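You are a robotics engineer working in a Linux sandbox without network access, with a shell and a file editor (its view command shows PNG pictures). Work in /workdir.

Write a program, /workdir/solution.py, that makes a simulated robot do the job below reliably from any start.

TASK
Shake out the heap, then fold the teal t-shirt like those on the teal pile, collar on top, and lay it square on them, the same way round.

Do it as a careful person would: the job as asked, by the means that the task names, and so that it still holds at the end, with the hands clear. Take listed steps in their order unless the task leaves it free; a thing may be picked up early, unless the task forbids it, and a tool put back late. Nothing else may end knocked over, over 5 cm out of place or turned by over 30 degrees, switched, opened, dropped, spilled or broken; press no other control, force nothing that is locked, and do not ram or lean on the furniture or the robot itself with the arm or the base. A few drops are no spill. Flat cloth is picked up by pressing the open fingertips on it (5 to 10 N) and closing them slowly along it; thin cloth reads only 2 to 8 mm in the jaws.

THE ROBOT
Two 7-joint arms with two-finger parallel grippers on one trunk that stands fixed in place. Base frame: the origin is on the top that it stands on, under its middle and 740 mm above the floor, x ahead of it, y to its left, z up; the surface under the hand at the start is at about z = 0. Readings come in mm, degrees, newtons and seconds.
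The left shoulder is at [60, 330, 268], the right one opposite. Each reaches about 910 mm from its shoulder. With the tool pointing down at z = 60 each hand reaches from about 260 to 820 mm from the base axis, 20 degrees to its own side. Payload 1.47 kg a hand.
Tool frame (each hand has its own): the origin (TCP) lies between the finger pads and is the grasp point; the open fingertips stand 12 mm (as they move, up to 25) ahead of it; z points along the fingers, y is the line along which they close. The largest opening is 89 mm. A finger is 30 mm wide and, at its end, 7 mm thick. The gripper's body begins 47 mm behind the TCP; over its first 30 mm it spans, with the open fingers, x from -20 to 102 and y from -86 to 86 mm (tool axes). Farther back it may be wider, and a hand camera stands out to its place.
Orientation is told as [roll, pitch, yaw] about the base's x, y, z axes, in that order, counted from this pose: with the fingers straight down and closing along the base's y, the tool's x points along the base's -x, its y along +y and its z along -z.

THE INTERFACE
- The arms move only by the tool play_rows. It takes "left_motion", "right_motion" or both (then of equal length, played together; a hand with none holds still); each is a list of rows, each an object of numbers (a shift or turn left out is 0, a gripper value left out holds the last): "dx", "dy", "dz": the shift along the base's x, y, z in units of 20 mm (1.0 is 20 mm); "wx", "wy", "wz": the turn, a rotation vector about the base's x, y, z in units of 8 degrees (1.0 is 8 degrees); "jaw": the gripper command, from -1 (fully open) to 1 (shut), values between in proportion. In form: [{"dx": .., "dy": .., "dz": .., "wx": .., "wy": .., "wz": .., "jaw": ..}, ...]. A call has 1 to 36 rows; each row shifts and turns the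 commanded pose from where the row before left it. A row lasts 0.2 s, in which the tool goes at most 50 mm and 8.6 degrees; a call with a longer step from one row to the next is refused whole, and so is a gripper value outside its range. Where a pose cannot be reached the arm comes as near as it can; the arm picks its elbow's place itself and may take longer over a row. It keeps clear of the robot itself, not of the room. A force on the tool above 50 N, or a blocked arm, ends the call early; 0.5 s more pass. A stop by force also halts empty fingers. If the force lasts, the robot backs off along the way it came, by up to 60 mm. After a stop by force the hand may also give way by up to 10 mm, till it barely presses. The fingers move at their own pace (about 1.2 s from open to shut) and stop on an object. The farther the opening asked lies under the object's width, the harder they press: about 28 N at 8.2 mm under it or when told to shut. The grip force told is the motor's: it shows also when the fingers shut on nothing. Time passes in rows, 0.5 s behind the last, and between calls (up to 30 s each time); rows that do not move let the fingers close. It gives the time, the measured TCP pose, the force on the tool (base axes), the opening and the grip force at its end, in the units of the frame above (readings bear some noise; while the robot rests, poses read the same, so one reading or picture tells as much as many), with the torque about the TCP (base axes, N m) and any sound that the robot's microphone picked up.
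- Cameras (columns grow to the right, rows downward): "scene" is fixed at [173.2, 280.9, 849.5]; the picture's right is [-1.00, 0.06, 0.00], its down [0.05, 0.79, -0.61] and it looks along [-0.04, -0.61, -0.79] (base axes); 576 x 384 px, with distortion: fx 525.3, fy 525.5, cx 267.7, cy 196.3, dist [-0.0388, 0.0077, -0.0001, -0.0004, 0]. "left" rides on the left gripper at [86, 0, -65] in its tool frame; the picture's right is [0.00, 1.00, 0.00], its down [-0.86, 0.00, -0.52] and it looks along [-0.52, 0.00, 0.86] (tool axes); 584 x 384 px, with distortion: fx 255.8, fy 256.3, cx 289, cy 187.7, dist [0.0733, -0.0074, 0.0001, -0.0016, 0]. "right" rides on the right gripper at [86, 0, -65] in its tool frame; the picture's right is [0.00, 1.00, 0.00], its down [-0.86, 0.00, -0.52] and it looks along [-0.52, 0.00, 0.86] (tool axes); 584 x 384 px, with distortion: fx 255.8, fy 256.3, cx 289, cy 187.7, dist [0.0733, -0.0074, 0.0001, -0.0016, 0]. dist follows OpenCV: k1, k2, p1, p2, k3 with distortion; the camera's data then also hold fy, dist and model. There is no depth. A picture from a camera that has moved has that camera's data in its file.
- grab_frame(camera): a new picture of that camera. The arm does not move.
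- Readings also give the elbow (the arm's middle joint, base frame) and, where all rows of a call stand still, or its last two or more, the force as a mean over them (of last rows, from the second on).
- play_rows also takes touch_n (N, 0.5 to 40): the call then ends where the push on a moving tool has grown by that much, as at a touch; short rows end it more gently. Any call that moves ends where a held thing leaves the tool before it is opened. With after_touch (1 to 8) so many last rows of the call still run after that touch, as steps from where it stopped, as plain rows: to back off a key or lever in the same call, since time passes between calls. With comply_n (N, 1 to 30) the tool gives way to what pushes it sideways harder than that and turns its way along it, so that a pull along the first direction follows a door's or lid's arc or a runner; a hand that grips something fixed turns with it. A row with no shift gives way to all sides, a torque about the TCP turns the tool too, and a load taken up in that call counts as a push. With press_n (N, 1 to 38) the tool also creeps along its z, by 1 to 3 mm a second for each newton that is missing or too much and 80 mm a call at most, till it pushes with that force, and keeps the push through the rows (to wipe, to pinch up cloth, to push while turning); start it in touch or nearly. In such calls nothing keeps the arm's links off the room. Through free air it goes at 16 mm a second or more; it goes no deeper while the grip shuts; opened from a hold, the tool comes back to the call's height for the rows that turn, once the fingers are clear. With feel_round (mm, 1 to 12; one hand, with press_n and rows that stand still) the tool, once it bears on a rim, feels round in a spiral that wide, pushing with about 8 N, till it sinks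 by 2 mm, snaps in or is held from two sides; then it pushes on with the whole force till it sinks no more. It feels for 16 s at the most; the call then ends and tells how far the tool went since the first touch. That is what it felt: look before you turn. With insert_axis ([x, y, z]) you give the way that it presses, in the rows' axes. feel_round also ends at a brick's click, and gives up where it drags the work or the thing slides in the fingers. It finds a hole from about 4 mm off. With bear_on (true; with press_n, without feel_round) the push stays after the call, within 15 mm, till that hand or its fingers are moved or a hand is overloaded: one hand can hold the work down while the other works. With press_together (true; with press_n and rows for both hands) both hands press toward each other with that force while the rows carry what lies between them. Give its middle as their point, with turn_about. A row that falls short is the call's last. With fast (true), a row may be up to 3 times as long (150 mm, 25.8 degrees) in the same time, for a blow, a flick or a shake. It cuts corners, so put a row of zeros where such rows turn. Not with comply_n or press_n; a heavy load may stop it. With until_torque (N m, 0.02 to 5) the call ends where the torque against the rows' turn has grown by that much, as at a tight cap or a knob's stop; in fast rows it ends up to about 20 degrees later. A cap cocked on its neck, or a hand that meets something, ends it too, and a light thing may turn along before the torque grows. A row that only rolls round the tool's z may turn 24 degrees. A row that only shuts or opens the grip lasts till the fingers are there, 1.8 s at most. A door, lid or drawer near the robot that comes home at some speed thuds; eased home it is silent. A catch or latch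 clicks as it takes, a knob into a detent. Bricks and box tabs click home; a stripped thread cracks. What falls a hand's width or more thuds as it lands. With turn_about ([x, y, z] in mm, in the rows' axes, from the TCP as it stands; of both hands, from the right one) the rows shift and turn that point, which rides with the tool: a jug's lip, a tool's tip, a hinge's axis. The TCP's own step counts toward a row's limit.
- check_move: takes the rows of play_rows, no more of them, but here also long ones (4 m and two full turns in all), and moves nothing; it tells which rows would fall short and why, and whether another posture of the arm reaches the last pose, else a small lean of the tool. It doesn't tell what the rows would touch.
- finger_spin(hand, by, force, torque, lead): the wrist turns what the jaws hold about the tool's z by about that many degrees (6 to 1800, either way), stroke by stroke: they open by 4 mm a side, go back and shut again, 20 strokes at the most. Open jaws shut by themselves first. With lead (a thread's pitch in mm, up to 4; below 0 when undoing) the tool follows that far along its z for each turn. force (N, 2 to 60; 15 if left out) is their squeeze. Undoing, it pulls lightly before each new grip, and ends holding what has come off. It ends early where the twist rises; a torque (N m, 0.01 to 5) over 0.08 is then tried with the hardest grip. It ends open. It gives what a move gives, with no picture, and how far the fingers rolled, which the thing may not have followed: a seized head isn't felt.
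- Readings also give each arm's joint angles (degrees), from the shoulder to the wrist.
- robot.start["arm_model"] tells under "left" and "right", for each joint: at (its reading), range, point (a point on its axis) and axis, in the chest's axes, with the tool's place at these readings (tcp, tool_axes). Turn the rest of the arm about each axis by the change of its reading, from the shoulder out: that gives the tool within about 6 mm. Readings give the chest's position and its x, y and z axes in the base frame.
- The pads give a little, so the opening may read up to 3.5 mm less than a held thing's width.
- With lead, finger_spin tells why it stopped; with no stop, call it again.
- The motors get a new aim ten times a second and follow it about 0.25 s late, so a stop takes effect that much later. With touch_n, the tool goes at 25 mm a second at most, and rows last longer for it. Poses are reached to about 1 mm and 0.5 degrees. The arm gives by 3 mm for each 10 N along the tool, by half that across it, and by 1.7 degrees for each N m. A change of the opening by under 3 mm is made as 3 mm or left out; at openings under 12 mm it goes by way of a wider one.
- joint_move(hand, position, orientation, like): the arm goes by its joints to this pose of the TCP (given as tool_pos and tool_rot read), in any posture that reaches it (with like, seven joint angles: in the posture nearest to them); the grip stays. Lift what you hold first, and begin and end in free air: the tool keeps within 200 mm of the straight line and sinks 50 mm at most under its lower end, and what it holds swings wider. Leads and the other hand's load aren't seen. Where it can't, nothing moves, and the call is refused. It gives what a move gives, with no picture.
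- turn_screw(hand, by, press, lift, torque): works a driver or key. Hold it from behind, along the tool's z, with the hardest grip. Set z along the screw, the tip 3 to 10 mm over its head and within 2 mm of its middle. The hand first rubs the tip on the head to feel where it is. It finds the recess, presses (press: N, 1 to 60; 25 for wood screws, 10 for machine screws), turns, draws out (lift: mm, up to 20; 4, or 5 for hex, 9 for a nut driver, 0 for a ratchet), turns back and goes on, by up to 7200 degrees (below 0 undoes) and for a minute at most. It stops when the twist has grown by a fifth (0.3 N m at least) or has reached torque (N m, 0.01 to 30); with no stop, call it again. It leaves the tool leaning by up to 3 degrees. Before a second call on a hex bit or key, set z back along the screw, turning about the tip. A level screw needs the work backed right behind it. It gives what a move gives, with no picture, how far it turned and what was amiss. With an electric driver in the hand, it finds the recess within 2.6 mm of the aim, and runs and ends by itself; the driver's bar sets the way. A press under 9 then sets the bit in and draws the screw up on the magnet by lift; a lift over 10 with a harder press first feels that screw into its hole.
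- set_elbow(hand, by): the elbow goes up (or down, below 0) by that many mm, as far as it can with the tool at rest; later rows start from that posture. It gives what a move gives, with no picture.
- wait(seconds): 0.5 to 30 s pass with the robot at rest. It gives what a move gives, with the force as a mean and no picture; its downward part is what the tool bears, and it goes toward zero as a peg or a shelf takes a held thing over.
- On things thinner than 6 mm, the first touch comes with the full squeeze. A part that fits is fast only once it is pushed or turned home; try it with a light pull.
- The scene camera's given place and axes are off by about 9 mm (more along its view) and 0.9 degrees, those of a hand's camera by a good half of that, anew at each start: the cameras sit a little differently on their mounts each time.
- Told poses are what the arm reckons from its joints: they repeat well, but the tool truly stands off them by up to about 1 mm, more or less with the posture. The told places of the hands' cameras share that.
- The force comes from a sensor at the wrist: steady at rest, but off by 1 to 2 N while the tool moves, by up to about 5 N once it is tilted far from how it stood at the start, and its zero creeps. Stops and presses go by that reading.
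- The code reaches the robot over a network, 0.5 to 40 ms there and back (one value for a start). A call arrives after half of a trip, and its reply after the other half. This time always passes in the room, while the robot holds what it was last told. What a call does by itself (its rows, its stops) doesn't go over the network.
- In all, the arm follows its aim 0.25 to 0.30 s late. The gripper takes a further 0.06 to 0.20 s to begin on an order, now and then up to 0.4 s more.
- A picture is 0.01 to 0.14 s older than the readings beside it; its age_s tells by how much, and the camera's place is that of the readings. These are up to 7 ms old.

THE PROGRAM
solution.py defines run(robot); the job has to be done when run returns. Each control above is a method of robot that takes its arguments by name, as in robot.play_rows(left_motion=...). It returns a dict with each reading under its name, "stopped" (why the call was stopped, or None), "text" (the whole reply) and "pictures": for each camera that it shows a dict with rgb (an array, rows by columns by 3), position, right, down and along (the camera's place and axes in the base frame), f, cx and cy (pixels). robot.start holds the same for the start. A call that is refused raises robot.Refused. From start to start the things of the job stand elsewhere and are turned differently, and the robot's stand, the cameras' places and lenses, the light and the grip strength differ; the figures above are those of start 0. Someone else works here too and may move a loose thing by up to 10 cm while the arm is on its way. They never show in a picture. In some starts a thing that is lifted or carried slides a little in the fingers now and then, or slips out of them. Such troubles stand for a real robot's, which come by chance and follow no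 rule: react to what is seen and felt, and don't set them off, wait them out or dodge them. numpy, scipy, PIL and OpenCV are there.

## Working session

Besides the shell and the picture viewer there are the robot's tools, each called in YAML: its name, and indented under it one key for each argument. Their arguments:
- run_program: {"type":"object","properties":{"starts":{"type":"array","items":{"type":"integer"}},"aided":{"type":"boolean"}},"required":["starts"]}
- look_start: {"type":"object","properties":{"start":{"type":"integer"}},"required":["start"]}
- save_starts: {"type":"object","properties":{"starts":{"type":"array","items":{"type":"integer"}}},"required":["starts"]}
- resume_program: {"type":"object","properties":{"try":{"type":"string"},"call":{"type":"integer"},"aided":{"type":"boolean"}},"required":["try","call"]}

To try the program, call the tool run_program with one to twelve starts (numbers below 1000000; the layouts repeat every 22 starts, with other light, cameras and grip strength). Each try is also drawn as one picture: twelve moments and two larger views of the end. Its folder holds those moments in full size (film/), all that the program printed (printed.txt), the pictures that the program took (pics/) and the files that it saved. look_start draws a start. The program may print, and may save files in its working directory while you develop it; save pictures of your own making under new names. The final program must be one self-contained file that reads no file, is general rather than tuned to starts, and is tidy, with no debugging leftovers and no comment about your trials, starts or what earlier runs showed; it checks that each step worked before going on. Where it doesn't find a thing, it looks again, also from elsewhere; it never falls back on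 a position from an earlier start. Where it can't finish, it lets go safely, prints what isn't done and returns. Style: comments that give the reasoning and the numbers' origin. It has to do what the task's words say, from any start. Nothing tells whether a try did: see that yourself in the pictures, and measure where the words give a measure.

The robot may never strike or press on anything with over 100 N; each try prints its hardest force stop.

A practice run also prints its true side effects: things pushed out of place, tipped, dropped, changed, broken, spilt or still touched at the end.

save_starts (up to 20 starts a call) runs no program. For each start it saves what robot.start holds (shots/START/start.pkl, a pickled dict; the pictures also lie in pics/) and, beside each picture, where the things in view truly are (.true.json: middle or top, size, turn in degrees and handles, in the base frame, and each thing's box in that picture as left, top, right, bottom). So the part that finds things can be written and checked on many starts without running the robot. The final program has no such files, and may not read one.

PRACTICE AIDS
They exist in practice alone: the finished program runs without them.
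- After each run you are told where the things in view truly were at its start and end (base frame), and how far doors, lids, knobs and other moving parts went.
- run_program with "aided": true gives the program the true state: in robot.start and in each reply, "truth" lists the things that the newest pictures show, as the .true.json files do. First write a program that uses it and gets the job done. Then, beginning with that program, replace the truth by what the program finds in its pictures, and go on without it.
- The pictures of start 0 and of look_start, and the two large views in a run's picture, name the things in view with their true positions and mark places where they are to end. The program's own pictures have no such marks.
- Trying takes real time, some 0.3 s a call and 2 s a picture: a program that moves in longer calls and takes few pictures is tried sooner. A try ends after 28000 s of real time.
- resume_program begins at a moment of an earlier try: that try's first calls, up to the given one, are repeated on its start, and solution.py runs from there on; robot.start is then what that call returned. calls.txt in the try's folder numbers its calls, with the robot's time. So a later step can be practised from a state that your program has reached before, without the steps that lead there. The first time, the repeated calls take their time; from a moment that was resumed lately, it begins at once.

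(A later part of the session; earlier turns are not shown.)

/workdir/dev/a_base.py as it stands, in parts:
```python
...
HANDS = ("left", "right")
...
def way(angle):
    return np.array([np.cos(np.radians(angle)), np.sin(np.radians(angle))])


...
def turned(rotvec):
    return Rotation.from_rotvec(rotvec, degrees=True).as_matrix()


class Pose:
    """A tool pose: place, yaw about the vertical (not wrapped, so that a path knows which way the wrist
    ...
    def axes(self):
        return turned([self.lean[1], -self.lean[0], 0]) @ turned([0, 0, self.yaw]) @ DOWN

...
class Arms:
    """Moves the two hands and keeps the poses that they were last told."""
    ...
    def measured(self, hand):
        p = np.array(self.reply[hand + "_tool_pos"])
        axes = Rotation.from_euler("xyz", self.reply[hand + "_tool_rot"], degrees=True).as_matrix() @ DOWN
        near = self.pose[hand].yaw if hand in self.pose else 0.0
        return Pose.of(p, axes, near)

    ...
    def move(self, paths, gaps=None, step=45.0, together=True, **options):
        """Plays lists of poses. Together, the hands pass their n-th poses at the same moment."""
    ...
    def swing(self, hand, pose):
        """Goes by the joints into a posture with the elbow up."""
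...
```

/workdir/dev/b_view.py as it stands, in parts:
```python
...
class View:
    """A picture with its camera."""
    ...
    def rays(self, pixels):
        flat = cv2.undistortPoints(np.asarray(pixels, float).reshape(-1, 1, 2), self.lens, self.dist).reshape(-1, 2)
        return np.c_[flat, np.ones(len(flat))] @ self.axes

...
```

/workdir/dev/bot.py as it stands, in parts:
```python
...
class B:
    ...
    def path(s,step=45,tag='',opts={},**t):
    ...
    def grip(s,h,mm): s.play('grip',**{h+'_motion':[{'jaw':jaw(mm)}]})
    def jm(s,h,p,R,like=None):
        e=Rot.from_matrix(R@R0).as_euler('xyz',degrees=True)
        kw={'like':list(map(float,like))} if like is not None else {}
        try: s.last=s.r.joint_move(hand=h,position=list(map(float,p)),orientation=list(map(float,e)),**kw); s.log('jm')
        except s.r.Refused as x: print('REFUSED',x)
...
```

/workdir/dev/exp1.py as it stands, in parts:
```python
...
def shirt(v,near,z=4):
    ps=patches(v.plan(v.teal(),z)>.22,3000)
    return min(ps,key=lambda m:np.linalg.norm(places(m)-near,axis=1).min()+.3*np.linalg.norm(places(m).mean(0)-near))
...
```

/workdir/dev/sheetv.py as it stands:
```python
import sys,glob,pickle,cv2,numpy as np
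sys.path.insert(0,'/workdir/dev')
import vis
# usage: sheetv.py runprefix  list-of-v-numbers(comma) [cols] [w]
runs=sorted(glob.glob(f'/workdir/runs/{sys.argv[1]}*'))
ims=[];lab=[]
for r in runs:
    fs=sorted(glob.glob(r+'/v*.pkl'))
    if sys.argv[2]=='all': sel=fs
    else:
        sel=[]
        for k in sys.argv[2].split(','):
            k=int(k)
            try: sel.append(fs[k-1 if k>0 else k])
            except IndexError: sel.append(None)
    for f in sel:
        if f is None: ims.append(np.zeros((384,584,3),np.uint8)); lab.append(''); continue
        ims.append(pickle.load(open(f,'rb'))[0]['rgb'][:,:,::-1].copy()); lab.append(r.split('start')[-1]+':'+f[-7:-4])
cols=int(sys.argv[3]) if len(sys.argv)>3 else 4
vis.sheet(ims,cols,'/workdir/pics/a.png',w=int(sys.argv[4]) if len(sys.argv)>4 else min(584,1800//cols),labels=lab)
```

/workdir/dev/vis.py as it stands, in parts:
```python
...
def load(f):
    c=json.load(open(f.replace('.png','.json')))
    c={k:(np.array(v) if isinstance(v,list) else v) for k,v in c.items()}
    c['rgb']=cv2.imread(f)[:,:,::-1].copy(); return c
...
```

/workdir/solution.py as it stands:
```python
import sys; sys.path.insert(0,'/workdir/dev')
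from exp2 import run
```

View /workdir/pics/a.png

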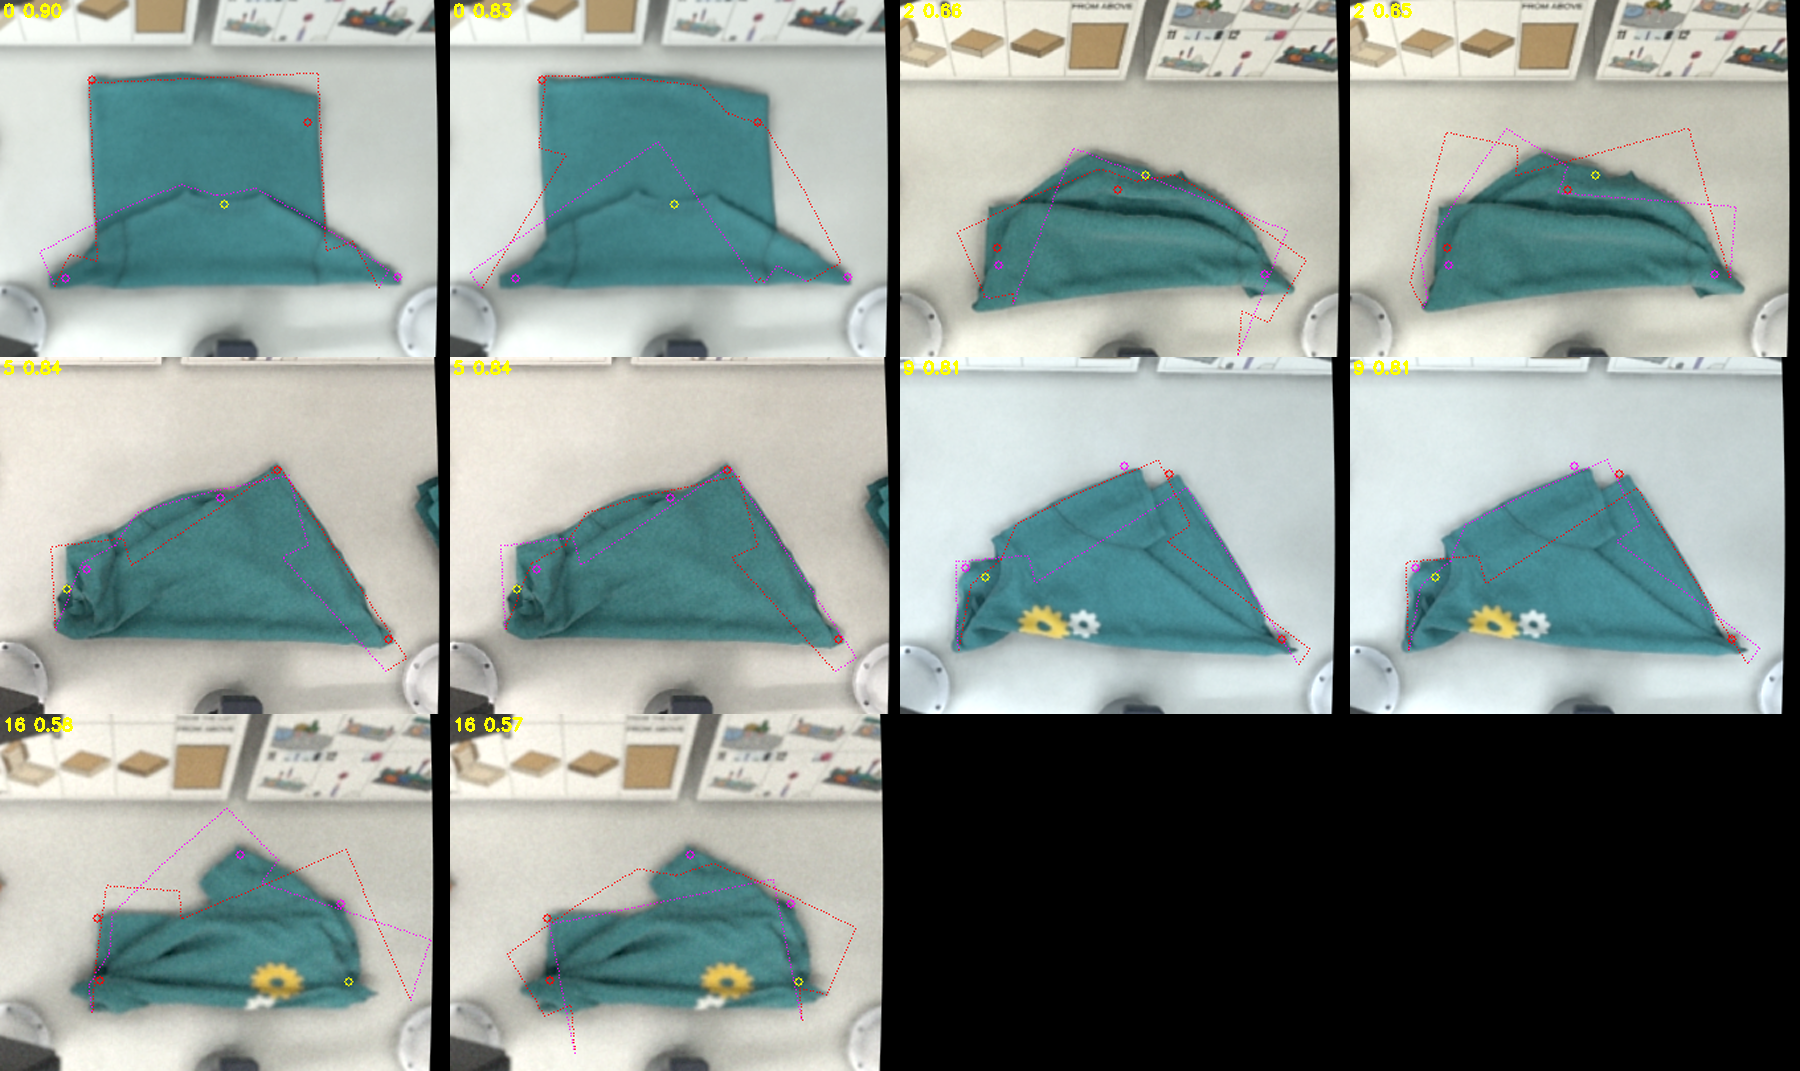

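```bash
cd /workdir; cat > dev/exp3.py <<'E'
import dbg,time,pickle
from b_view import *
note=dbg.note
def down(h,p,yaw,t=31): return Pose(p,yaw,-t*way(yaw))
def run(robot):
    A=Arms(robot); out=[]
    def look(h):
        v=A.look(h); m=A.measured(h); out.append((h,v.raw,m.p,m.axes()))
    for h in HANDS:
        m=A.measured(h); out.append((h,robot.start['pictures'][h],m.p,m.axes()))
    A.swing('right',Pose([330,-400,400],-90,(0,20)))
    A.swing('left',down('left',[290,170,540],90)); look('left')
    for p in (down('left',[380,60,420],150),down('left',[380,160,420],30),Pose([300,60,380],20,(5,0)),Pose([330,-20,380],90,(20,-31))):
        A.move({'left':p}); look('left')
    A.move({'left':Pose([330,380,400],90,(0,-20))})
    for p in (down('right',[290,-170,540],-90),down('right',[380,-160,420],-30),Pose([300,-130,380],-40,(5,5)),down('right',[380,-120,420],-150),down('right',[330,-400,400],-200),down('right',[270,-470,380],-270)):
        A.move({'right':p}); look('right')
    pickle.dump((out,robot.start['truth']),open('survey.pkl','wb'))
E
echo "import sys; sys.path.insert(0,'/workdir/dev')
from exp3 import run" > solution.py; python3 -c "
import sys; sys.path.insert(0,'dev'); import exp3"
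```

```text
(no output)
```

run_program:
  starts: [0,3,7,9,16,21]
  aided: true

```text
start 0: the program ran to its end; ended at 37 s after 24 calls; force stops 0; side effects: none; picture: runs/012_start0/film.png
truly, at the start (base frame, mm): teal t-shirt middle [170.0, -102.0, 35.0], its own corners (two of the hem, then the upper outer ends) [[195.0, -163.0, 1.0], [147.0, -112.0, 1.0], [180.0, 5.0, 1.0], [209.0, -78.0, 1.0]], the middle of its top edge [191.0, -87.0, 77.0], 17% lying open; towel middle [387.0, 22.0, 27.0], its own corners [[327.0, 22.0, 1.0], [389.0, -48.0, 19.0], [324.0, 0.0, 50.0], [393.0, 145.0, 1.0]], 22% lying open; winder leaflet middle [585.0, -193.0, 133.0], turned -90.0 degrees; box leaflet middle [585.0, 257.0, 133.0], turned -90.0 degrees; folded teal t-shirt middle [84.0, -526.0, 31.0], turned -84.0 degrees; folded teal t-shirt middle [96.0, -517.0, 10.0], turned -86.0 degrees
truly, at the end (base frame, mm): teal t-shirt middle [170.0, -102.0, 35.0], its own corners (two of the hem, then the upper outer ends) [[195.0, -163.0, 1.0], [147.0, -112.0, 1.0], [180.0, 5.0, 1.0], [209.0, -78.0, 1.0]], the middle of its top edge [191.0, -87.0, 77.0], 17% lying open; folded teal t-shirt middle [84.0, -526.0, 31.0], turned -84.0 degrees; folded teal t-shirt middle [96.0, -517.0, 10.0], turned -86.0 degrees; box leaflet middle [585.0, 257.0, 133.0], turned -90.0 degrees

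start 3: the program ran to its end; ended at 35 s after 24 calls; force stops 0; side effects: none; picture: runs/012_start3/film.png
truly, at the start (base frame, mm): teal t-shirt middle [210.0, -227.0, 36.0], its own corners (two of the hem, then the upper outer ends) [[137.0, -223.0, 3.0], [222.0, -206.0, 20.0], [226.0, -328.0, 1.0], [156.0, -150.0, 1.0]], the middle of its top edge [303.0, -275.0, 3.0], 17% lying open; towel middle [437.0, -129.0, 27.0], its own corners [[377.0, -128.0, 1.0], [439.0, -198.0, 19.0], [374.0, -150.0, 50.0], [443.0, -5.0, 1.0]], 22% lying open; folded teal t-shirt middle [172.0, -565.0, 31.0], turned -66.0 degrees; folded teal t-shirt middle [180.0, -557.0, 10.0], turned -68.0 degrees; box leaflet middle [635.0, 107.0, 133.0], turned -90.0 degrees; winder leaflet middle [635.0, -343.0, 133.0], turned -90.0 degrees
truly, at the end (base frame, mm): teal t-shirt middle [210.0, -227.0, 36.0], its own corners (two of the hem, then the upper outer ends) [[137.0, -223.0, 3.0], [222.0, -206.0, 20.0], [226.0, -328.0, 1.0], [156.0, -150.0, 1.0]], the middle of its top edge [303.0, -275.0, 3.0], 17% lying open; folded teal t-shirt middle [172.0, -565.0, 31.0], turned -66.0 degrees; folded teal t-shirt middle [180.0, -557.0, 10.0], turned -68.0 degrees

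start 7: the program ran to its end; ended at 32 s after 24 calls; force stops 0; side effects: none; picture: runs/012_start7/film.png
truly, at the start (base frame, mm): teal t-shirt middle [192.0, -16.0, 35.0], its own corners (two of the hem, then the upper outer ends) [[168.0, 45.0, 1.0], [215.0, -6.0, 1.0], [182.0, -123.0, 1.0], [153.0, -40.0, 1.0]], the middle of its top edge [171.0, -31.0, 77.0], 17% lying open; box leaflet middle [635.0, 307.0, 133.0], turned -90.0 degrees; towel middle [437.0, 71.0, 27.0], its own corners [[377.0, 72.0, 1.0], [439.0, 2.0, 19.0], [374.0, 50.0, 50.0], [443.0, 195.0, 1.0]], 22% lying open; folded teal t-shirt middle [284.0, -364.0, 31.0], turned -85.0 degrees; winder leaflet middle [635.0, -143.0, 133.0], turned -90.0 degrees; folded teal t-shirt middle [296.0, -355.0, 10.0], turned -88.0 degrees
truly, at the end (base frame, mm): teal t-shirt middle [192.0, -16.0, 35.0], its own corners (two of the hem, then the upper outer ends) [[168.0, 45.0, 1.0], [215.0, -6.0, 1.0], [182.0, -123.0, 1.0], [153.0, -40.0, 1.0]], the middle of its top edge [171.0, -31.0, 77.0], 17% lying open; folded teal t-shirt middle [284.0, -364.0, 31.0], turned -85.0 degrees; folded teal t-shirt middle [296.0, -355.0, 10.0], turned -88.0 degrees; box leaflet middle [635.0, 307.0, 133.0], turned -90.0 degrees

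start 9: the program ran to its end; ended at 36 s after 24 calls; force stops 0; side effects: none; picture: runs/012_start9/film.png
truly, at the start (base frame, mm): teal t-shirt middle [210.0, -127.0, 36.0], its own corners (two of the hem, then the upper outer ends) [[137.0, -123.0, 3.0], [222.0, -106.0, 20.0], [226.0, -228.0, 1.0], [156.0, -50.0, 1.0]], the middle of its top edge [303.0, -175.0, 3.0], 17% lying open; towel middle [437.0, -28.0, 27.0], its own corners [[377.0, -28.0, 1.0], [439.0, -98.0, 19.0], [374.0, -50.0, 50.0], [443.0, 95.0, 1.0]], 22% lying open; folded teal t-shirt middle [266.0, -506.0, 31.0], turned -98.0 degrees; box leaflet middle [635.0, 207.0, 133.0], turned -90.0 degrees; winder leaflet middle [635.0, -243.0, 133.0], turned -90.0 degrees; folded teal t-shirt middle [275.0, -510.0, 10.0], turned -100.0 degrees
truly, at the end (base frame, mm): teal t-shirt middle [210.0, -127.0, 36.0], its own corners (two of the hem, then the upper outer ends) [[137.0, -123.0, 3.0], [222.0, -106.0, 20.0], [226.0, -228.0, 1.0], [156.0, -50.0, 1.0]], the middle of its top edge [303.0, -175.0, 3.0], 17% lying open; folded teal t-shirt middle [266.0, -506.0, 31.0], turned -98.0 degrees; folded teal t-shirt middle [275.0, -510.0, 10.0], turned -100.0 degrees

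start 16: the program ran to its end; ended at 35 s after 24 calls; force stops 0; side effects: none; picture: runs/012_start16/film.png
truly, at the start (base frame, mm): teal t-shirt middle [102.0, -141.0, 36.0], its own corners (two of the hem, then the upper outer ends) [[177.0, -145.0, 2.0], [90.0, -162.0, 20.0], [86.0, -40.0, 1.0], [156.0, -218.0, 1.0]], the middle of its top edge [9.0, -93.0, 3.0], 17% lying open; towel middle [337.0, -28.0, 27.0], its own corners [[277.0, -28.0, 1.0], [339.0, -98.0, 19.0], [274.0, -50.0, 50.0], [343.0, 95.0, 1.0]], 22% lying open; winder leaflet middle [535.0, -243.0, 133.0], turned -90.0 degrees; box leaflet middle [535.0, 207.0, 133.0], turned -90.0 degrees; folded teal t-shirt middle [131.0, -534.0, 31.0], turned -85.0 degrees; folded teal t-shirt middle [144.0, -526.0, 10.0], turned -87.0 degrees
truly, at the end (base frame, mm): teal t-shirt middle [102.0, -141.0, 36.0], its own corners (two of the hem, then the upper outer ends) [[177.0, -145.0, 2.0], [90.0, -162.0, 20.0], [86.0, -40.0, 1.0], [156.0, -218.0, 1.0]], the middle of its top edge [9.0, -93.0, 3.0], 17% lying open; folded teal t-shirt middle [131.0, -534.0, 31.0], turned -85.0 degrees; folded teal t-shirt middle [144.0, -526.0, 10.0], turned -87.0 degrees; box leaflet middle [535.0, 207.0, 133.0], turned -90.0 degrees

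start 21: the program ran to its end; ended at 34 s after 24 calls; force stops 0; side effects: none; picture: runs/012_start21/film.png
truly, at the start (base frame, mm): teal t-shirt middle [202.0, -41.0, 36.0], its own corners (two of the hem, then the upper outer ends) [[277.0, -45.0, 2.0], [190.0, -62.0, 20.0], [186.0, 60.0, 1.0], [256.0, -118.0, 1.0]], the middle of its top edge [109.0, 7.0, 3.0], 17% lying open; towel middle [437.0, 72.0, 27.0], its own corners [[377.0, 72.0, 1.0], [439.0, 2.0, 19.0], [374.0, 50.0, 50.0], [443.0, 195.0, 1.0]], 22% lying open; folded teal t-shirt middle [287.0, -464.0, 31.0], turned -69.0 degrees; folded teal t-shirt middle [295.0, -453.0, 10.0], turned -72.0 degrees; winder leaflet middle [635.0, -143.0, 133.0], turned -90.0 degrees; box leaflet middle [635.0, 307.0, 133.0], turned -90.0 degrees
truly, at the end (base frame, mm): teal t-shirt middle [202.0, -41.0, 36.0], its own corners (two of the hem, then the upper outer ends) [[277.0, -45.0, 2.0], [190.0, -62.0, 20.0], [186.0, 60.0, 1.0], [256.0, -118.0, 1.0]], the middle of its top edge [109.0, 7.0, 3.0], 17% lying open; folded teal t-shirt middle [287.0, -464.0, 31.0], turned -69.0 degrees; folded teal t-shirt middle [295.0, -453.0, 10.0], turned -72.0 degrees; box leaflet middle [635.0, 307.0, 133.0], turned -90.0 degrees
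```

```bash
cd /workdir; grep -h '!!' runs/012*/log.txt | cut -c1-250; python3 dev/sheetv.py 012_start7 all 4; cp pics/a.png pics/b.png;  python3 dev/sheetv.py 012 10,11 4
```

```text
(no output)
```

View /workdir/pics/b.png

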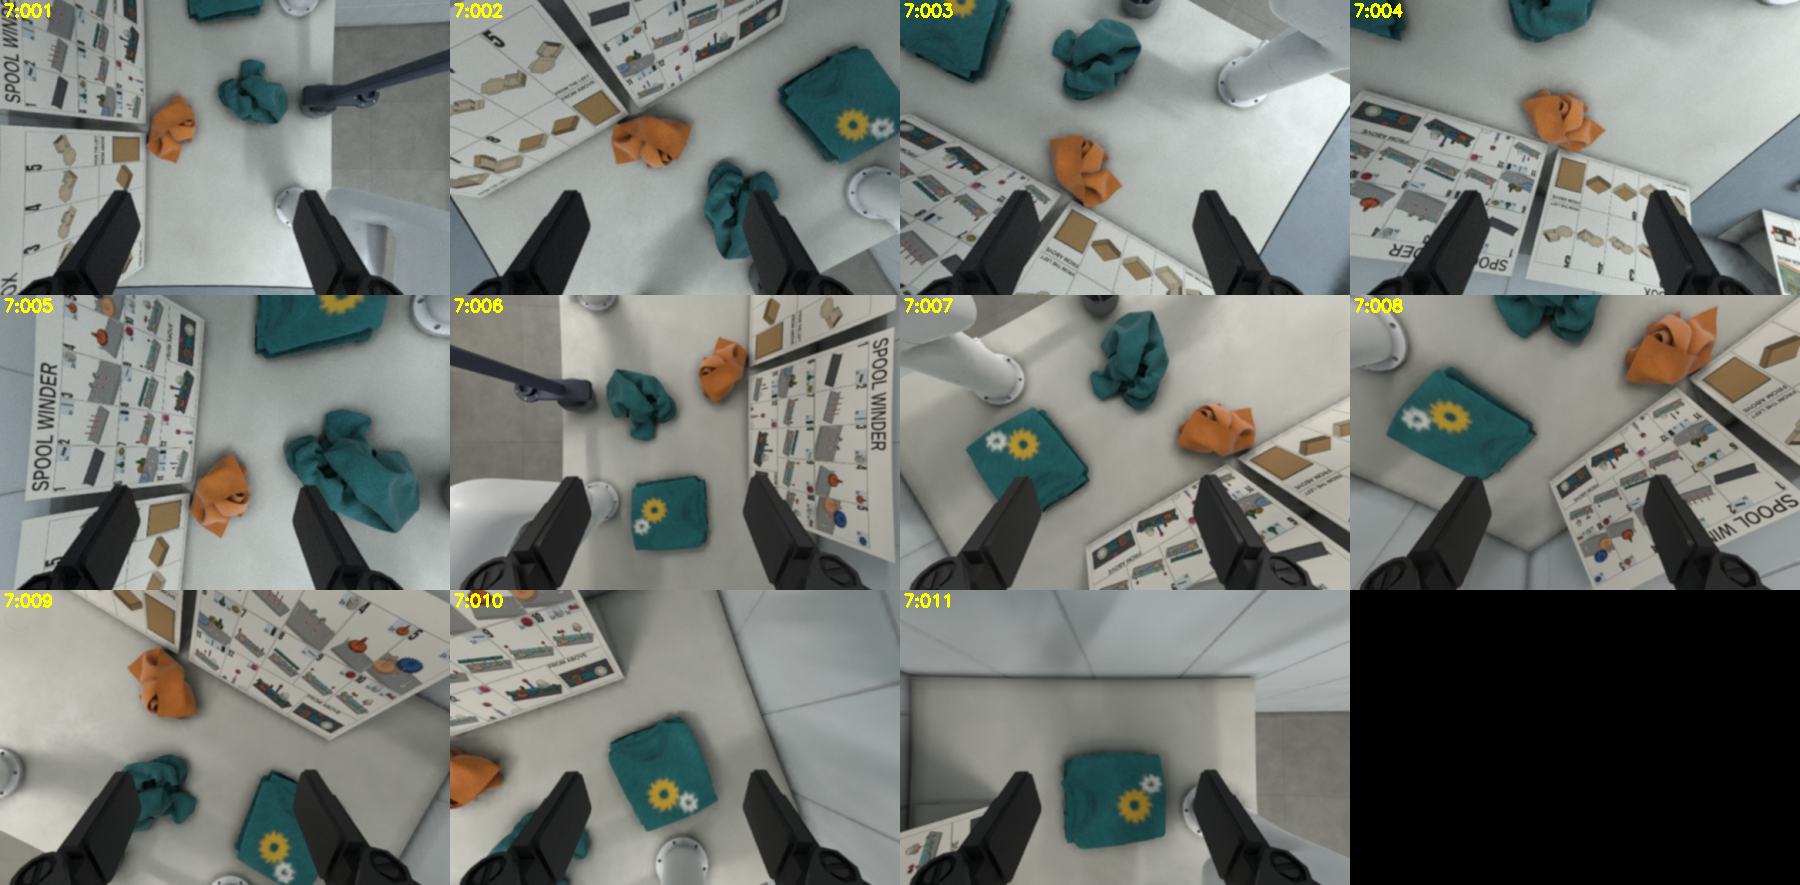

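View /workdir/pics/a.png

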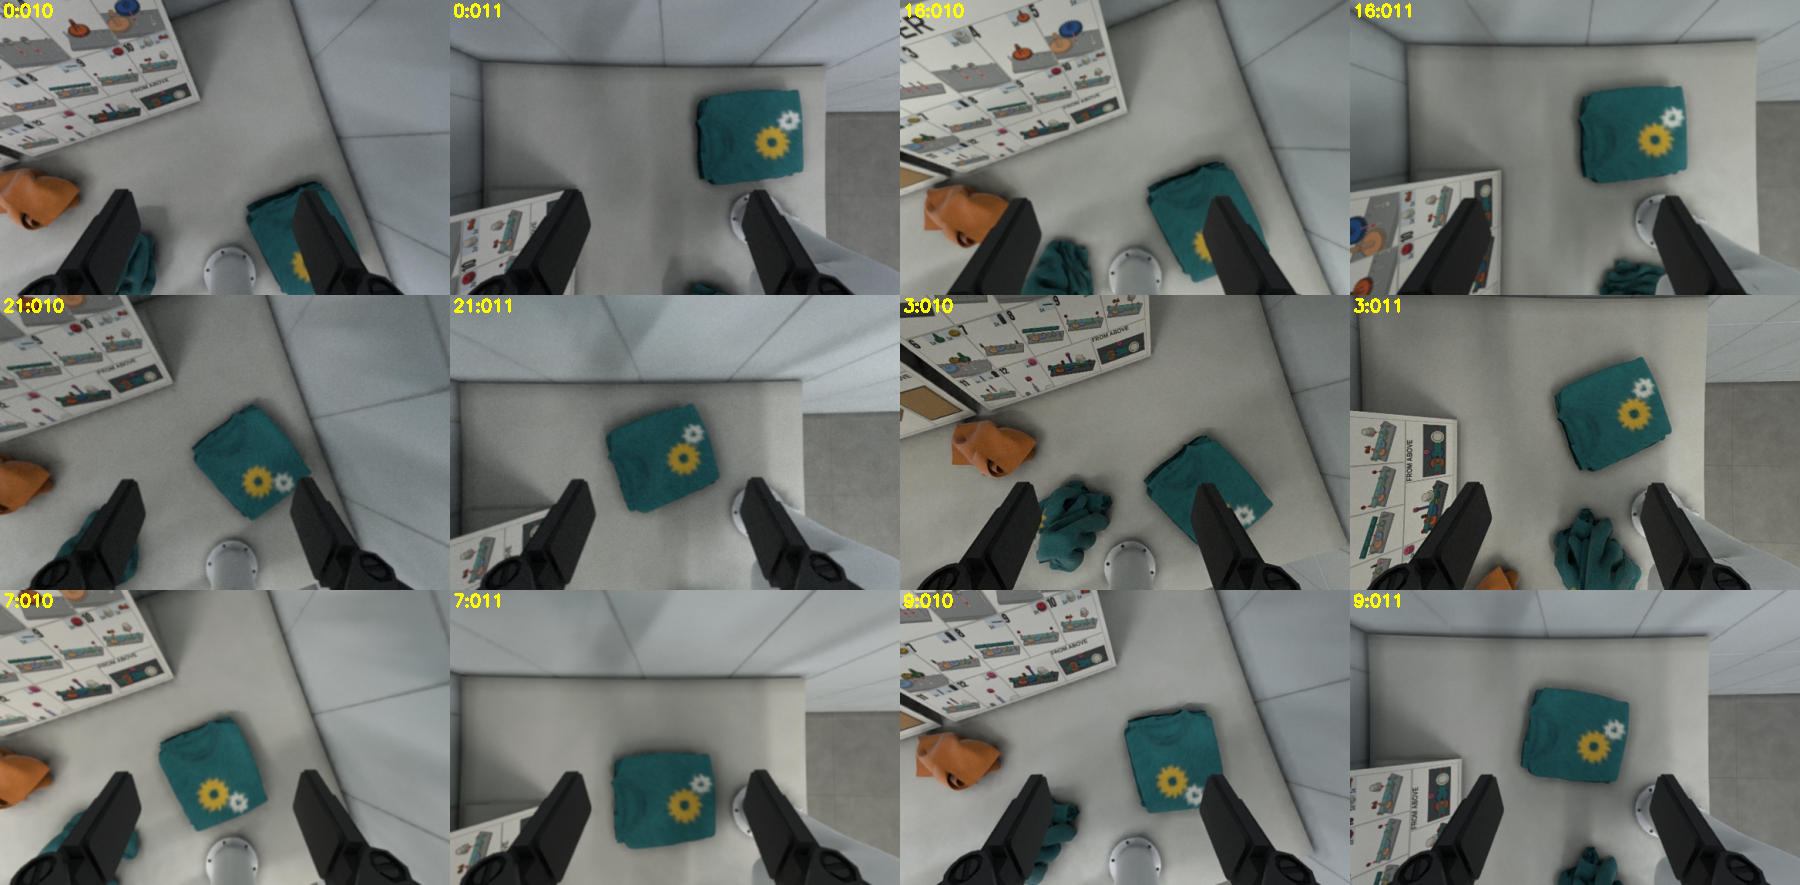

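```bash
cd /workdir; cat > dev/t_cal.py <<'E'
import sys,glob,pickle,time,itertools
sys.path.insert(0,'/workdir/dev')
from b_view import *
def features(v):
    g=cv2.cvtColor(v.rgb,cv2.COLOR_RGB2GRAY); g=cv2.normalize(g,None,0,255,cv2.NORM_MINMAX)
    k,d=cv2.SIFT_create(contrastThreshold=0.02,enable_precise_upscale=True).detectAndCompute(g,None)
    px=np.array([p.pt for p in k])
    return px, v.rays(px)@v.axes.T, np.sqrt(d/d.sum(1,keepdims=True))
def calibrate(views,sizes=False):
    F=[features(v) for v in views]; a=[];b=[];ra=[];rb=[]
    for i,j in itertools.combinations(range(len(views)),2):
        for m,n in cv2.BFMatcher().knnMatch(F[i][2],F[j][2],k=2):
            if m.distance<.75*n.distance and np.linalg.norm(F[i][0][m.queryIdx]-F[j][0][m.trainIdx])>6:
                a.append(i);b.append(j);ra.append(F[i][1][m.queryIdx]);rb.append(F[j][1][m.trainIdx])
    a,b,ra,rb=map(np.array,(a,b,ra,rb))
    AT=np.array([v.at for v in views]);AX=np.array([v.axes for v in views])
    def meet(m):
        R=turned(m[:3]); o=AT+m[3:]@AX
        da=np.einsum('ni,nij->nj',ra@R.T,AX[a]);db=np.einsum('ni,nij->nj',rb@R.T,AX[b])
        n=np.cross(da,db); nn=(n*n).sum(1)+1e-9; w=o[b]-o[a]
        s=(np.cross(w,db)*n).sum(1)/nn;t=(np.cross(w,da)*n).sum(1)/nn
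        return (w*n).sum(1)/np.sqrt(nn),(o[a]+s[:,None]*da+o[b]+t[:,None]*db)/2,np.minimum(s,t),np.sqrt(nn)
    m=np.zeros(6); e,P,d,par=meet(m); ok=(abs(e)<40)&(d>150)&(d<1000)
    for sc in (8,2,.7):
        r=least_squares(lambda m:np.r_[meet(m)[0][ok],m[:3]*1.,m[3:]*.1],m,loss='cauchy',f_scale=sc); m=r.x
    e,P,d,par=meet(m); good=ok&(abs(e)<1.5)
    return m,ok.sum(),good.sum(),P[good&(par>.2)]
def plane(P):
    P=P[(P[:,2]>15)&(P[:,0]>350)&(P[:,2]<270)]
    foot=P[:,0]-P[:,2]/np.tan(np.radians(63))
    k=abs(foot-np.median(foot))<15
    r=least_squares(lambda c:c[0]+c[1]*P[k,2]+c[2]*P[k,1]-P[k,0],[np.median(foot),.5,0],loss='cauchy',f_scale=2)
    return np.round(r.x,3),k.sum(),len(P),np.round(np.median(foot),1)
if __name__=='__main__':
  np.set_printoptions(suppress=True,precision=2,linewidth=150)
  for f in sorted(glob.glob('/workdir/runs/012_*/survey.pkl')):
    out,tr=pickle.load(open(f,'rb')); print(f.split('/')[3],[t['centre'][0] for t in tr if 'leaf' in t['name']][0])
    for h,subs in (('left',[(0,1,2,3,4,5),(1,2,3),(0,1,2,3),(1,2,3,5)]),('right',[(0,1,2,3,4,5,6),(0,1,2,4,5),(1,2,4,5,6)])):
        V=[View(o[1]) for o in out if o[0]==h]
        for s in subs:
            t=time.time();m,n,g,P=calibrate([V[i] for i in s]); print('  ',h[0],s,m,n,g,*plane(P),round(time.time()-t,1))
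E
python3 dev/t_cal.py
```

```text
012_start0 585.0
   l (0, 1, 2, 3, 4, 5) [-0.01  0.18 -0.08  0.93 -3.01 -5.3 ] 2868 2443 [487.26   0.57  -0.  ] 1952 1999 495.3 2.0
   l (1, 2, 3) [-0.04  0.17 -0.27  0.7  -3.53  0.03] 577 465 [490.77   0.57  -0.  ] 256 267 497.8 0.6
   l (0, 1, 2, 3) [-0.06  0.11 -0.14  1.4  -3.53 -4.2 ] 1104 930 [488.11   0.57  -0.  ] 692 716 495.9 0.7
   l (1, 2, 3, 5) [-0.02  0.18 -0.21  1.03 -3.51 -5.6 ] 930 758 [490.16   0.57  -0.  ] 506 525 496.7 0.9
   r (0, 1, 2, 3, 4, 5, 6) [-0.44  0.77 -0.35  1.35 -1.89 -3.71] 1802 1485 [486.06   0.58   0.  ] 981 995 494.5 2.8
   r (0, 1, 2, 4, 5) [-0.36  0.75 -0.24  1.8  -0.98 -4.9 ] 942 775 [483.21   0.58   0.  ] 352 361 492.7 1.6
   r (1, 2, 4, 5, 6) [-0.32  0.76 -0.27  1.57 -0.65  5.59] 851 708 [490.89   0.58   0.  ] 259 265 499.4 1.0
012_start16 535.0
   l (0, 1, 2, 3, 4, 5) [ -0.15  -0.51  -0.36   1.45   1.89 -14.89] 2210 1798 [435.5    0.57  -0.  ] 1478 1509 444.1 2.2
   l (1, 2, 3) [-0.24 -0.5  -0.41  0.63  1.24  0.43] 443 335 [444.75   0.57  -0.  ] 217 222 450.9 0.9
   l (0, 1, 2, 3) [ -0.26  -0.58  -0.3    1.71   1.08 -14.47] 803 628 [436.5    0.57  -0.  ] 460 474 444.2 1.3
   l (1, 2, 3, 5) [ -0.17  -0.51  -0.32   0.84   2.05 -16.11] 700 527 [434.85   0.57  -0.  ] 376 391 441.9 1.4
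   r (0, 1, 2, 3, 4, 5, 6) [-0.2  -0.5   0.7   2.58 -3.66  4.  ] 2275 1921 [437.27   0.57  -0.  ] 1399 1416 446.3 2.7
   r (0, 1, 2, 4, 5) [-0.2  -0.5   0.68  2.6  -3.7   3.99] 1251 1070 [437.56   0.56  -0.01] 677 693 446.0 1.3
   r (1, 2, 4, 5, 6) [ -0.22  -0.48   0.55   1.53  -3.77 112.18] 1015 844 [498.68   0.56  -0.01] 263 263 503.9 1.1
012_start21 635.0
   l (0, 1, 2, 3, 4, 5) [ 0.2  -0.49 -0.33 -0.55 -0.88 -4.42] 2517 2093 [537.06   0.57  -0.  ] 1631 1698 544.3 2.3
   l (1, 2, 3) [ 0.09 -0.48 -0.17 -1.29 -1.65  0.09] 459 366 [536.17   0.57  -0.  ] 152 172 541.9 1.1
   l (0, 1, 2, 3) [ 0.04 -0.51 -0.2  -0.88 -2.24 -1.94] 995 812 [535.42   0.57   0.  ] 557 586 542.0 1.9
   l (1, 2, 3, 5) [ 0.11 -0.52 -0.15 -0.53 -1.61 -6.78] 814 654 [535.16   0.57  -0.  ] 412 443 541.3 1.5
   r (0, 1, 2, 3, 4, 5, 6) [ 0.16  0.88  0.51  1.39  1.37 -8.25] 2101 1716 [537.15   0.57  -0.  ] 1199 1231 544.9 2.6
   r (0, 1, 2, 4, 5) [ 0.21  0.81  0.63  2.3   2.15 -8.41] 1204 996 [535.89   0.57  -0.  ] 590 600 544.1 1.4
   r (1, 2, 4, 5, 6) [ 0.18  0.83  0.62  2.01  1.73 -5.95] 691 553 [541.07   0.55  -0.01] 140 143 547.1 1.7
012_start3 635.0
   l (0, 1, 2, 3, 4, 5) [-0.25  0.19 -0.44 -3.92  4.9   0.31] 1662 1245 [539.35   0.57  -0.01] 797 851 546.9 2.9
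   l (1, 2, 3) [-0.56  0.2  -0.08 -4.76  2.41 -1.76] 411 339 [535.11   0.56   0.01] 141 156 542.2 1.0
   l (0, 1, 2, 3) [-0.54  0.16  0.06 -4.44  2.79  0.06] 648 517 [535.37   0.57   0.01] 298 323 542.6 1.2
   l (1, 2, 3, 5) [-0.5   0.17  0.06 -4.4   3.13 -7.61] 693 545 [532.78   0.56   0.  ] 310 337 538.9 1.0
   r (0, 1, 2, 3, 4, 5, 6) [-0.22  0.32 -0.56  3.45 -2.25 -4.45] 1271 996 [539.28   0.57   0.  ] 634 652 544.2 1.8
   r (0, 1, 2, 4, 5) [-0.05  0.39 -0.46  3.02 -0.62 -4.95] 635 489 [545.46   0.5    0.01] 208 220 540.5 1.2
   r (1, 2, 4, 5, 6) [ -0.1    0.37  -0.31   3.49  -0.74 -38.96] 609 462 [530.29   0.5    0.02] 132 157 522.3 1.3
012_start7 635.0
   l (0, 1, 2, 3, 4, 5) [-0.25 -0.37  0.05  5.3  -1.94 -2.17] 2126 1755 [535.84   0.57   0.  ] 1445 1503 541.9 2.8
   l (1, 2, 3) [-0.16 -0.32 -0.14  4.59 -1.12 -0.07] 502 408 [538.71   0.57  -0.01] 206 228 544.7 1.3
   l (0, 1, 2, 3) [-0.18 -0.36 -0.02  4.84 -1.09 -2.2 ] 879 724 [534.47   0.57  -0.  ] 506 534 541.4 1.5
   l (1, 2, 3, 5) [-0.21 -0.34 -0.1   4.73 -1.57 -1.58] 873 717 [536.47   0.57  -0.  ] 470 510 543.0 1.4
   r (0, 1, 2, 3, 4, 5, 6) [ 0.53  0.4   0.32  3.17  4.13 -2.03] 2489 2161 [534.54   0.57  -0.  ] 1337 1371 543.1 1.8
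   r (0, 1, 2, 4, 5) [ 0.5   0.41  0.3   3.11  3.9  -1.69] 1413 1266 [534.9    0.57  -0.01] 691 707 544.4 1.1
   r (1, 2, 4, 5, 6) [ 0.56  0.42  0.29  2.99  4.09 65.23] 850 743 [574.07   0.58  -0.01] 109 110 581.3 1.2
012_start9 635.0
   l (0, 1, 2, 3, 4, 5) [-0.62 -0.13 -1.08  0.55  0.62  4.73] 2052 1735 [534.7    0.57   0.  ] 1271 1322 540.8 2.2
   l (1, 2, 3) [-0.49 -0.04 -1.13 -0.08  1.73 -1.93] 471 393 [533.28   0.57  -0.01] 169 187 538.4 0.8
   l (0, 1, 2, 3) [-0.56 -0.12 -1.12  0.53  1.07  4.31] 811 672 [535.21   0.57  -0.  ] 382 408 540.8 1.2
   l (1, 2, 3, 5) [-0.54 -0.11 -1.07  0.43  1.31  5.07] 757 637 [534.21   0.58  -0.  ] 359 386 540.6 1.1
   r (0, 1, 2, 3, 4, 5, 6) [ 0.12 -0.37  0.05 -0.88  0.71 -7.47] 1919 1631 [534.14   0.57  -0.  ] 971 1005 541.8 2.2
   r (0, 1, 2, 4, 5) [ 0.13 -0.38  0.09 -0.66  0.91 -7.66] 960 815 [536.11   0.57   0.  ] 339 357 542.1 1.1
   r (1, 2, 4, 5, 6) [ 0.1  -0.4   0.03 -0.61  0.61 -2.57] 875 740 [539.91   0.57   0.01] 193 208 546.3 1.5
```

```bash
cd /workdir; mkdir -p old; mv dev/exp*.py dev/bot.py dev/kin.py old/; cat > dev/a_base.py <<'E'
import itertools

import cv2
import numpy as np
from scipy import ndimage as ndi
from scipy.optimize import least_squares
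from scipy.spatial.transform import Rotation

HANDS = ("left", "right")
SIDE = {"left": 1, "right": -1}
OTHER = {"left": "right", "right": "left"}
OPEN = 88.8
DOWN = np.diag([-1.0, 1.0, -1.0])
UP = np.array([0.0, 0.0, 1.0])


def note(*a):
    HOOK[0](*a)


HOOK = [lambda *a: None]


class Trouble(Exception):
    """A step didn't work; the text says which."""


def unit(v):
    v = np.asarray(v, float)
    return v / max(np.linalg.norm(v), 1e-9)


def norm(v):
    return np.linalg.norm(v, axis=-1)


def heading(v):
    return np.degrees(np.arctan2(v[1], v[0]))


def way(angle):
    return np.array([np.cos(np.radians(angle)), np.sin(np.radians(angle))])


def wrap(angle):
    return (angle + 180.0) % 360.0 - 180.0


def at(xy, z):
    return np.array([xy[0], xy[1], z], float)


def turned(rotvec):
    return Rotation.from_rotvec(rotvec, degrees=True).as_matrix()


def rotation(angle):
    c, s = way(angle)
    return np.array([[c, -s], [s, c]])


class Pose:
    """A tool pose: place, yaw about the vertical (not wrapped, so that a path knows which way the wrist
    winds) and lean, a level vector that says to where and by how many degrees the fingers swing from straight down."""

    def __init__(self, p, yaw, lean=(0.0, 0.0)):
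        self.p, self.yaw, self.lean = np.array(p, float), float(yaw), np.array(lean, float)

    def axes(self):
        return turned([self.lean[1], -self.lean[0], 0]) @ turned([0, 0, self.yaw]) @ DOWN

    def but(self, p=None, z=None, yaw=None, lean=None, by=None):
        q = Pose(self.p if p is None else p, self.yaw if yaw is None else yaw, self.lean if lean is None else lean)
        if z is not None:
            q.p[2] = z
        if by is not None:
            q.p += by
        return q

    def back(self, distance):
        return self.but(by=-distance * self.axes()[:, 2])

    def points(self, in_tool):
        return self.p + np.asarray(in_tool, float) @ self.axes().T

    def toward(self, other, s):
        return Pose(self.p + s * (other.p - self.p), self.yaw + s * (other.yaw - self.yaw),
                    self.lean + s * (other.lean - self.lean))

    @staticmethod
    def of(p, axes, near_yaw):
        z = axes[:, 2]
        lean = unit(z[:2]) * np.degrees(np.arccos(np.clip(-z[2], -1, 1)))
        y = (turned([-lean[1], lean[0], 0]) @ axes)[:, 1]
        return Pose(p, near_yaw + wrap(heading(y) - 90 - near_yaw), lean)

    def __repr__(self):
        return f"<{np.round(self.p)} {self.yaw:.0f} {np.round(self.lean)}>"


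def jaw(gap):
    return float(np.clip(1 - 2 * gap / OPEN, -1, 1))


def row(a, b):
    turn = Rotation.from_matrix(b.axes() @ a.axes().T).as_rotvec(degrees=True)
    return dict(zip(("dx", "dy", "dz", "wx", "wy", "wz"), map(float, np.r_[(b.p - a.p) / 20, turn / 8])))


def between(paths, step, turn_step):
    """Cuts the hands' paths (lists of poses, the n-th of each at the same moment) into even steps."""
    def count(a, b):
        turn = max(np.hypot(b.yaw - a.yaw, norm(b.lean - a.lean)),
                   np.degrees(Rotation.from_matrix(b.axes() @ a.axes().T).magnitude()))
        return int(max(1, np.ceil(norm(b.p - a.p) / step), np.ceil(turn / turn_step)))

    counts = np.max([[count(a, b) for a, b in zip(p, p[1:])] for p in paths.values()], axis=0)
    return {h: p[:1] + [a.toward(b, (i + 1) / n) for a, b, n in zip(p, p[1:], counts) for i in range(n)]
            for h, p in paths.items()}


class Chain:
    """One arm's kinematics, from the model in robot.start."""

    def __init__(self, model, chest):
        self.zero = np.array(model["at"])
        self.axis = np.array([unit(a) for a in model["axis"]])
        self.point = np.array(model["point"]) + chest
        self.tcp = np.array(model["tcp"]) + chest
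        self.tool = np.array(model["tool_axes"]).T
        self.range = np.array(model["range"])
        self.foot = self.point[0, :2]

    def forward(self, q):
        turn, shift, axes, points = np.eye(3), np.zeros(3), [], []
        for a, p, r in zip(self.axis, self.point, turned(self.axis * (q - self.zero)[:, None])):
            axes.append(turn @ a)
            points.append(turn @ p + shift)
            shift, turn = shift + turn @ (p - r @ p), turn @ r
        return turn @ self.tcp + shift, turn @ self.tool, np.array(axes), np.array(points)

    def inverse(self, pose):
        """Joint angles with the elbow up and the upper arm untwisted."""
        sense = self.axis[0, 2]
        bearing = heading(pose.p[:2] - self.foot)
        q = np.array([sense * bearing, -20, 0, 120, 0, 80, -sense * wrap(pose.yaw - bearing - 180)])
        for _ in range(60):
            p, axes, spin, points = self.forward(q)
            miss = np.r_[pose.p - p, 200 * Rotation.from_matrix(pose.axes() @ axes.T).as_rotvec(), -50 * np.radians(q[2])]
            jac = np.vstack([np.cross(spin, p - points).T, 200 * spin.T, 50 * np.eye(7)[2]])
            step = np.linalg.solve(jac.T @ jac + 50 * np.eye(7), jac.T @ miss)
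            q = np.clip(q + np.degrees(step * min(1, 0.25 / np.abs(step).max())), *self.range.T)
        return q


# The hand as balls (x, y, z, radius in the tool's axes): knuckles, camera, motor, flange, wrist.
BALLS = np.array([[0, 0, -10, 25], [0, 42, -68, 34], [0, -42, -68, 34], [72, 0, -72, 34], [0, 0, -120, 52],
                  [0, 0, -190, 50], [0, 0, -265, 60.0]])


def hands_apart(a, b):
    centres = [pose.points(BALLS[:, :3]) for pose in (a, b)]
    return (norm(centres[0][:, None] - centres[1]) - BALLS[:, 3] - BALLS[:, 3:]).min()


class Arms:
    """Moves the two hands and keeps the poses that they were last told."""

    def __init__(self, robot):
        self.robot, self.reply = robot, robot.start
        chest = np.array(robot.start["chest position"])
        self.chain = {h: Chain(robot.start["arm_model"][h], chest) for h in HANDS}
        self.foot = {h: self.chain[h].foot for h in HANDS}
        self.pose = {}
        for h in HANDS:
            self.pose[h] = self.measured(h)

    def measured(self, hand):
        p = np.array(self.reply[hand + "_tool_pos"])
        axes = Rotation.from_euler("xyz", self.reply[hand + "_tool_rot"], degrees=True).as_matrix() @ DOWN
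        near = self.pose[hand].yaw if hand in self.pose else 0.0
        return Pose.of(p, axes, near)

    def gap(self, hand):
        return self.reply[hand + "_finger_gap"]

    def force(self, hand):
        return np.array(self.reply[hand + "_contact_force"])

    def play(self, rows, **options):
        self.reply = self.robot.play_rows(**{h + "_motion": r for h, r in rows.items()}, **options)
        note("play", self, len(next(iter(rows.values()))), options)
        if self.reply["stopped"] or "press_n" in options or "out of reach" in self.reply["text"]:
            self.pose.update({h: self.measured(h) for h in rows})
            return False
        return True

    def from_here(self, paths):
        return {h: [self.pose[h]] + (p if isinstance(p, list) else [p]) for h, p in paths.items()}

    def can(self, paths):
        """Whether the hands keep clear of each other on these paths and the arms reach all of them."""
        paths = self.from_here(paths)
        fine = between(paths, 40, 15)
        count = len(next(iter(fine.values())))
        pairs = zip(*(fine.get(h, [self.pose[h]] * count) for h in HANDS))
        if min(hands_apart(a, b) for a, b in pairs) < min(12, hands_apart(*self.pose.values())):
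            note("can: hands too near")
            return False
        long = between(paths, 400, 70)
        rows = {h + "_motion": [row(a, b) for a, b in zip(p, p[1:])][:36] for h, p in long.items()}
        try:
            text = self.robot.check_move(**rows)["text"]
        except self.robot.Refused as why:
            note("can: refused", why)
            return False
        if "short" in text:
            note("can:", text[:150])
        return "short" not in text

    def move(self, paths, gaps=None, step=45.0, **options):
        """Plays lists of poses; says whether the hands got to the end."""
        stops = between(self.from_here(paths), step, 8.0)
        rows = {h: [row(a, b) for a, b in zip(p, p[1:])] for h, p in stops.items()}
        for h, gap in (gaps or {}).items():
            rows[h][0]["jaw"] = jaw(gap)
        total = len(next(iter(rows.values())))
        for i in range(0, total, 36):
            goals = {h: stops[h][min(i + 36, total)] for h in rows}
            before = dict(self.pose)
            self.pose.update(goals)
            if not self.play({h: r[i:i + 36] for h, r in rows.items()}, **options):
                for h in rows:
                    nearest = min(stops[h][i:i + 37], key=lambda s: norm(s.p - self.pose[h].p) + abs(wrap(s.yaw - self.pose[h].yaw)))
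                    self.pose[h].yaw = nearest.yaw + wrap(self.pose[h].yaw - nearest.yaw)
                if self.reply["stopped"] or max(norm(self.pose[h].p - goals[h].p) for h in rows) > 8:
                    return False
        return True

    def go(self, paths, gaps=None, step=45.0):
        if not self.move(paths, gaps, step):
            raise Trouble("a move ended early: " + (self.reply["stopped"] or "out of reach"))

    def swing(self, hand, pose):
        """Goes by the joints into a posture with the elbow up."""
        like = self.chain[hand].inverse(pose)
        angles = Rotation.from_matrix(pose.axes() @ DOWN).as_euler("xyz", degrees=True)
        try:
            self.reply = self.robot.joint_move(hand=hand, position=pose.p.tolist(), orientation=angles.tolist(),
                                               like=like.tolist())
        except self.robot.Refused as why:
            note("refused", hand, pose, why)
            return self.move({hand: pose})
        self.pose[hand] = pose
        self.pose[hand] = self.measured(hand)
        note("swing", self, np.round(like))
        return not self.reply["stopped"]

    def fingers(self, gaps):
        self.play({h: [{"jaw": jaw(g)}] for h, g in gaps.items()})
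E
cat > dev/b_view.py <<'E'
from a_base import *

CELL = 2.0
MAP_X, MAP_Y = np.meshgrid(np.arange(-160, 700, CELL), np.arange(-800, 640, CELL), indexing="ij")


class View:
    """A picture with its camera, whose place and axes are put right by the mount's measured error."""

    def __init__(self, picture, mount=np.zeros(6)):
        self.rgb = np.asarray(picture["rgb"])
        told = np.array([picture["right"], picture["down"], picture["along"]], float)
        self.at = np.array(picture["position"], float) + mount[3:] @ told
        self.axes = turned(mount[:3]).T @ told
        self.lens = np.array([[picture["f"], 0, picture["cx"]], [0, picture.get("fy", picture["f"]), picture["cy"]], [0, 0, 1.0]])
        self.dist = np.array(picture.get("dist", np.zeros(5)), float)
        self.smooth = cv2.GaussianBlur(self.rgb.astype(np.float32), (0, 0), 0.7)

    def pixel(self, points):
        c = (np.asarray(points, float) - self.at) @ self.axes.T
        depth = np.maximum(c[..., 2], 1e-3)
        x, y = c[..., 0] / depth, c[..., 1] / depth
        k1, k2, p1, p2, k3 = self.dist
        r2 = np.minimum(x * x + y * y, 3.0)
        grow = 1 + r2 * (k1 + r2 * (k2 + r2 * k3))
        u = x * grow + 2 * p1 * x * y + p2 * (r2 + 2 * x * x)
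        v = y * grow + p1 * (r2 + 2 * y * y) + 2 * p2 * x * y
        return np.stack([u * self.lens[0, 0] + self.lens[0, 2], v * self.lens[1, 1] + self.lens[1, 2]], -1)

    def rays(self, pixels):
        """The pixels' directions in the camera's axes."""
        flat = cv2.undistortPoints(np.asarray(pixels, float).reshape(-1, 1, 2), self.lens, self.dist).reshape(-1, 2)
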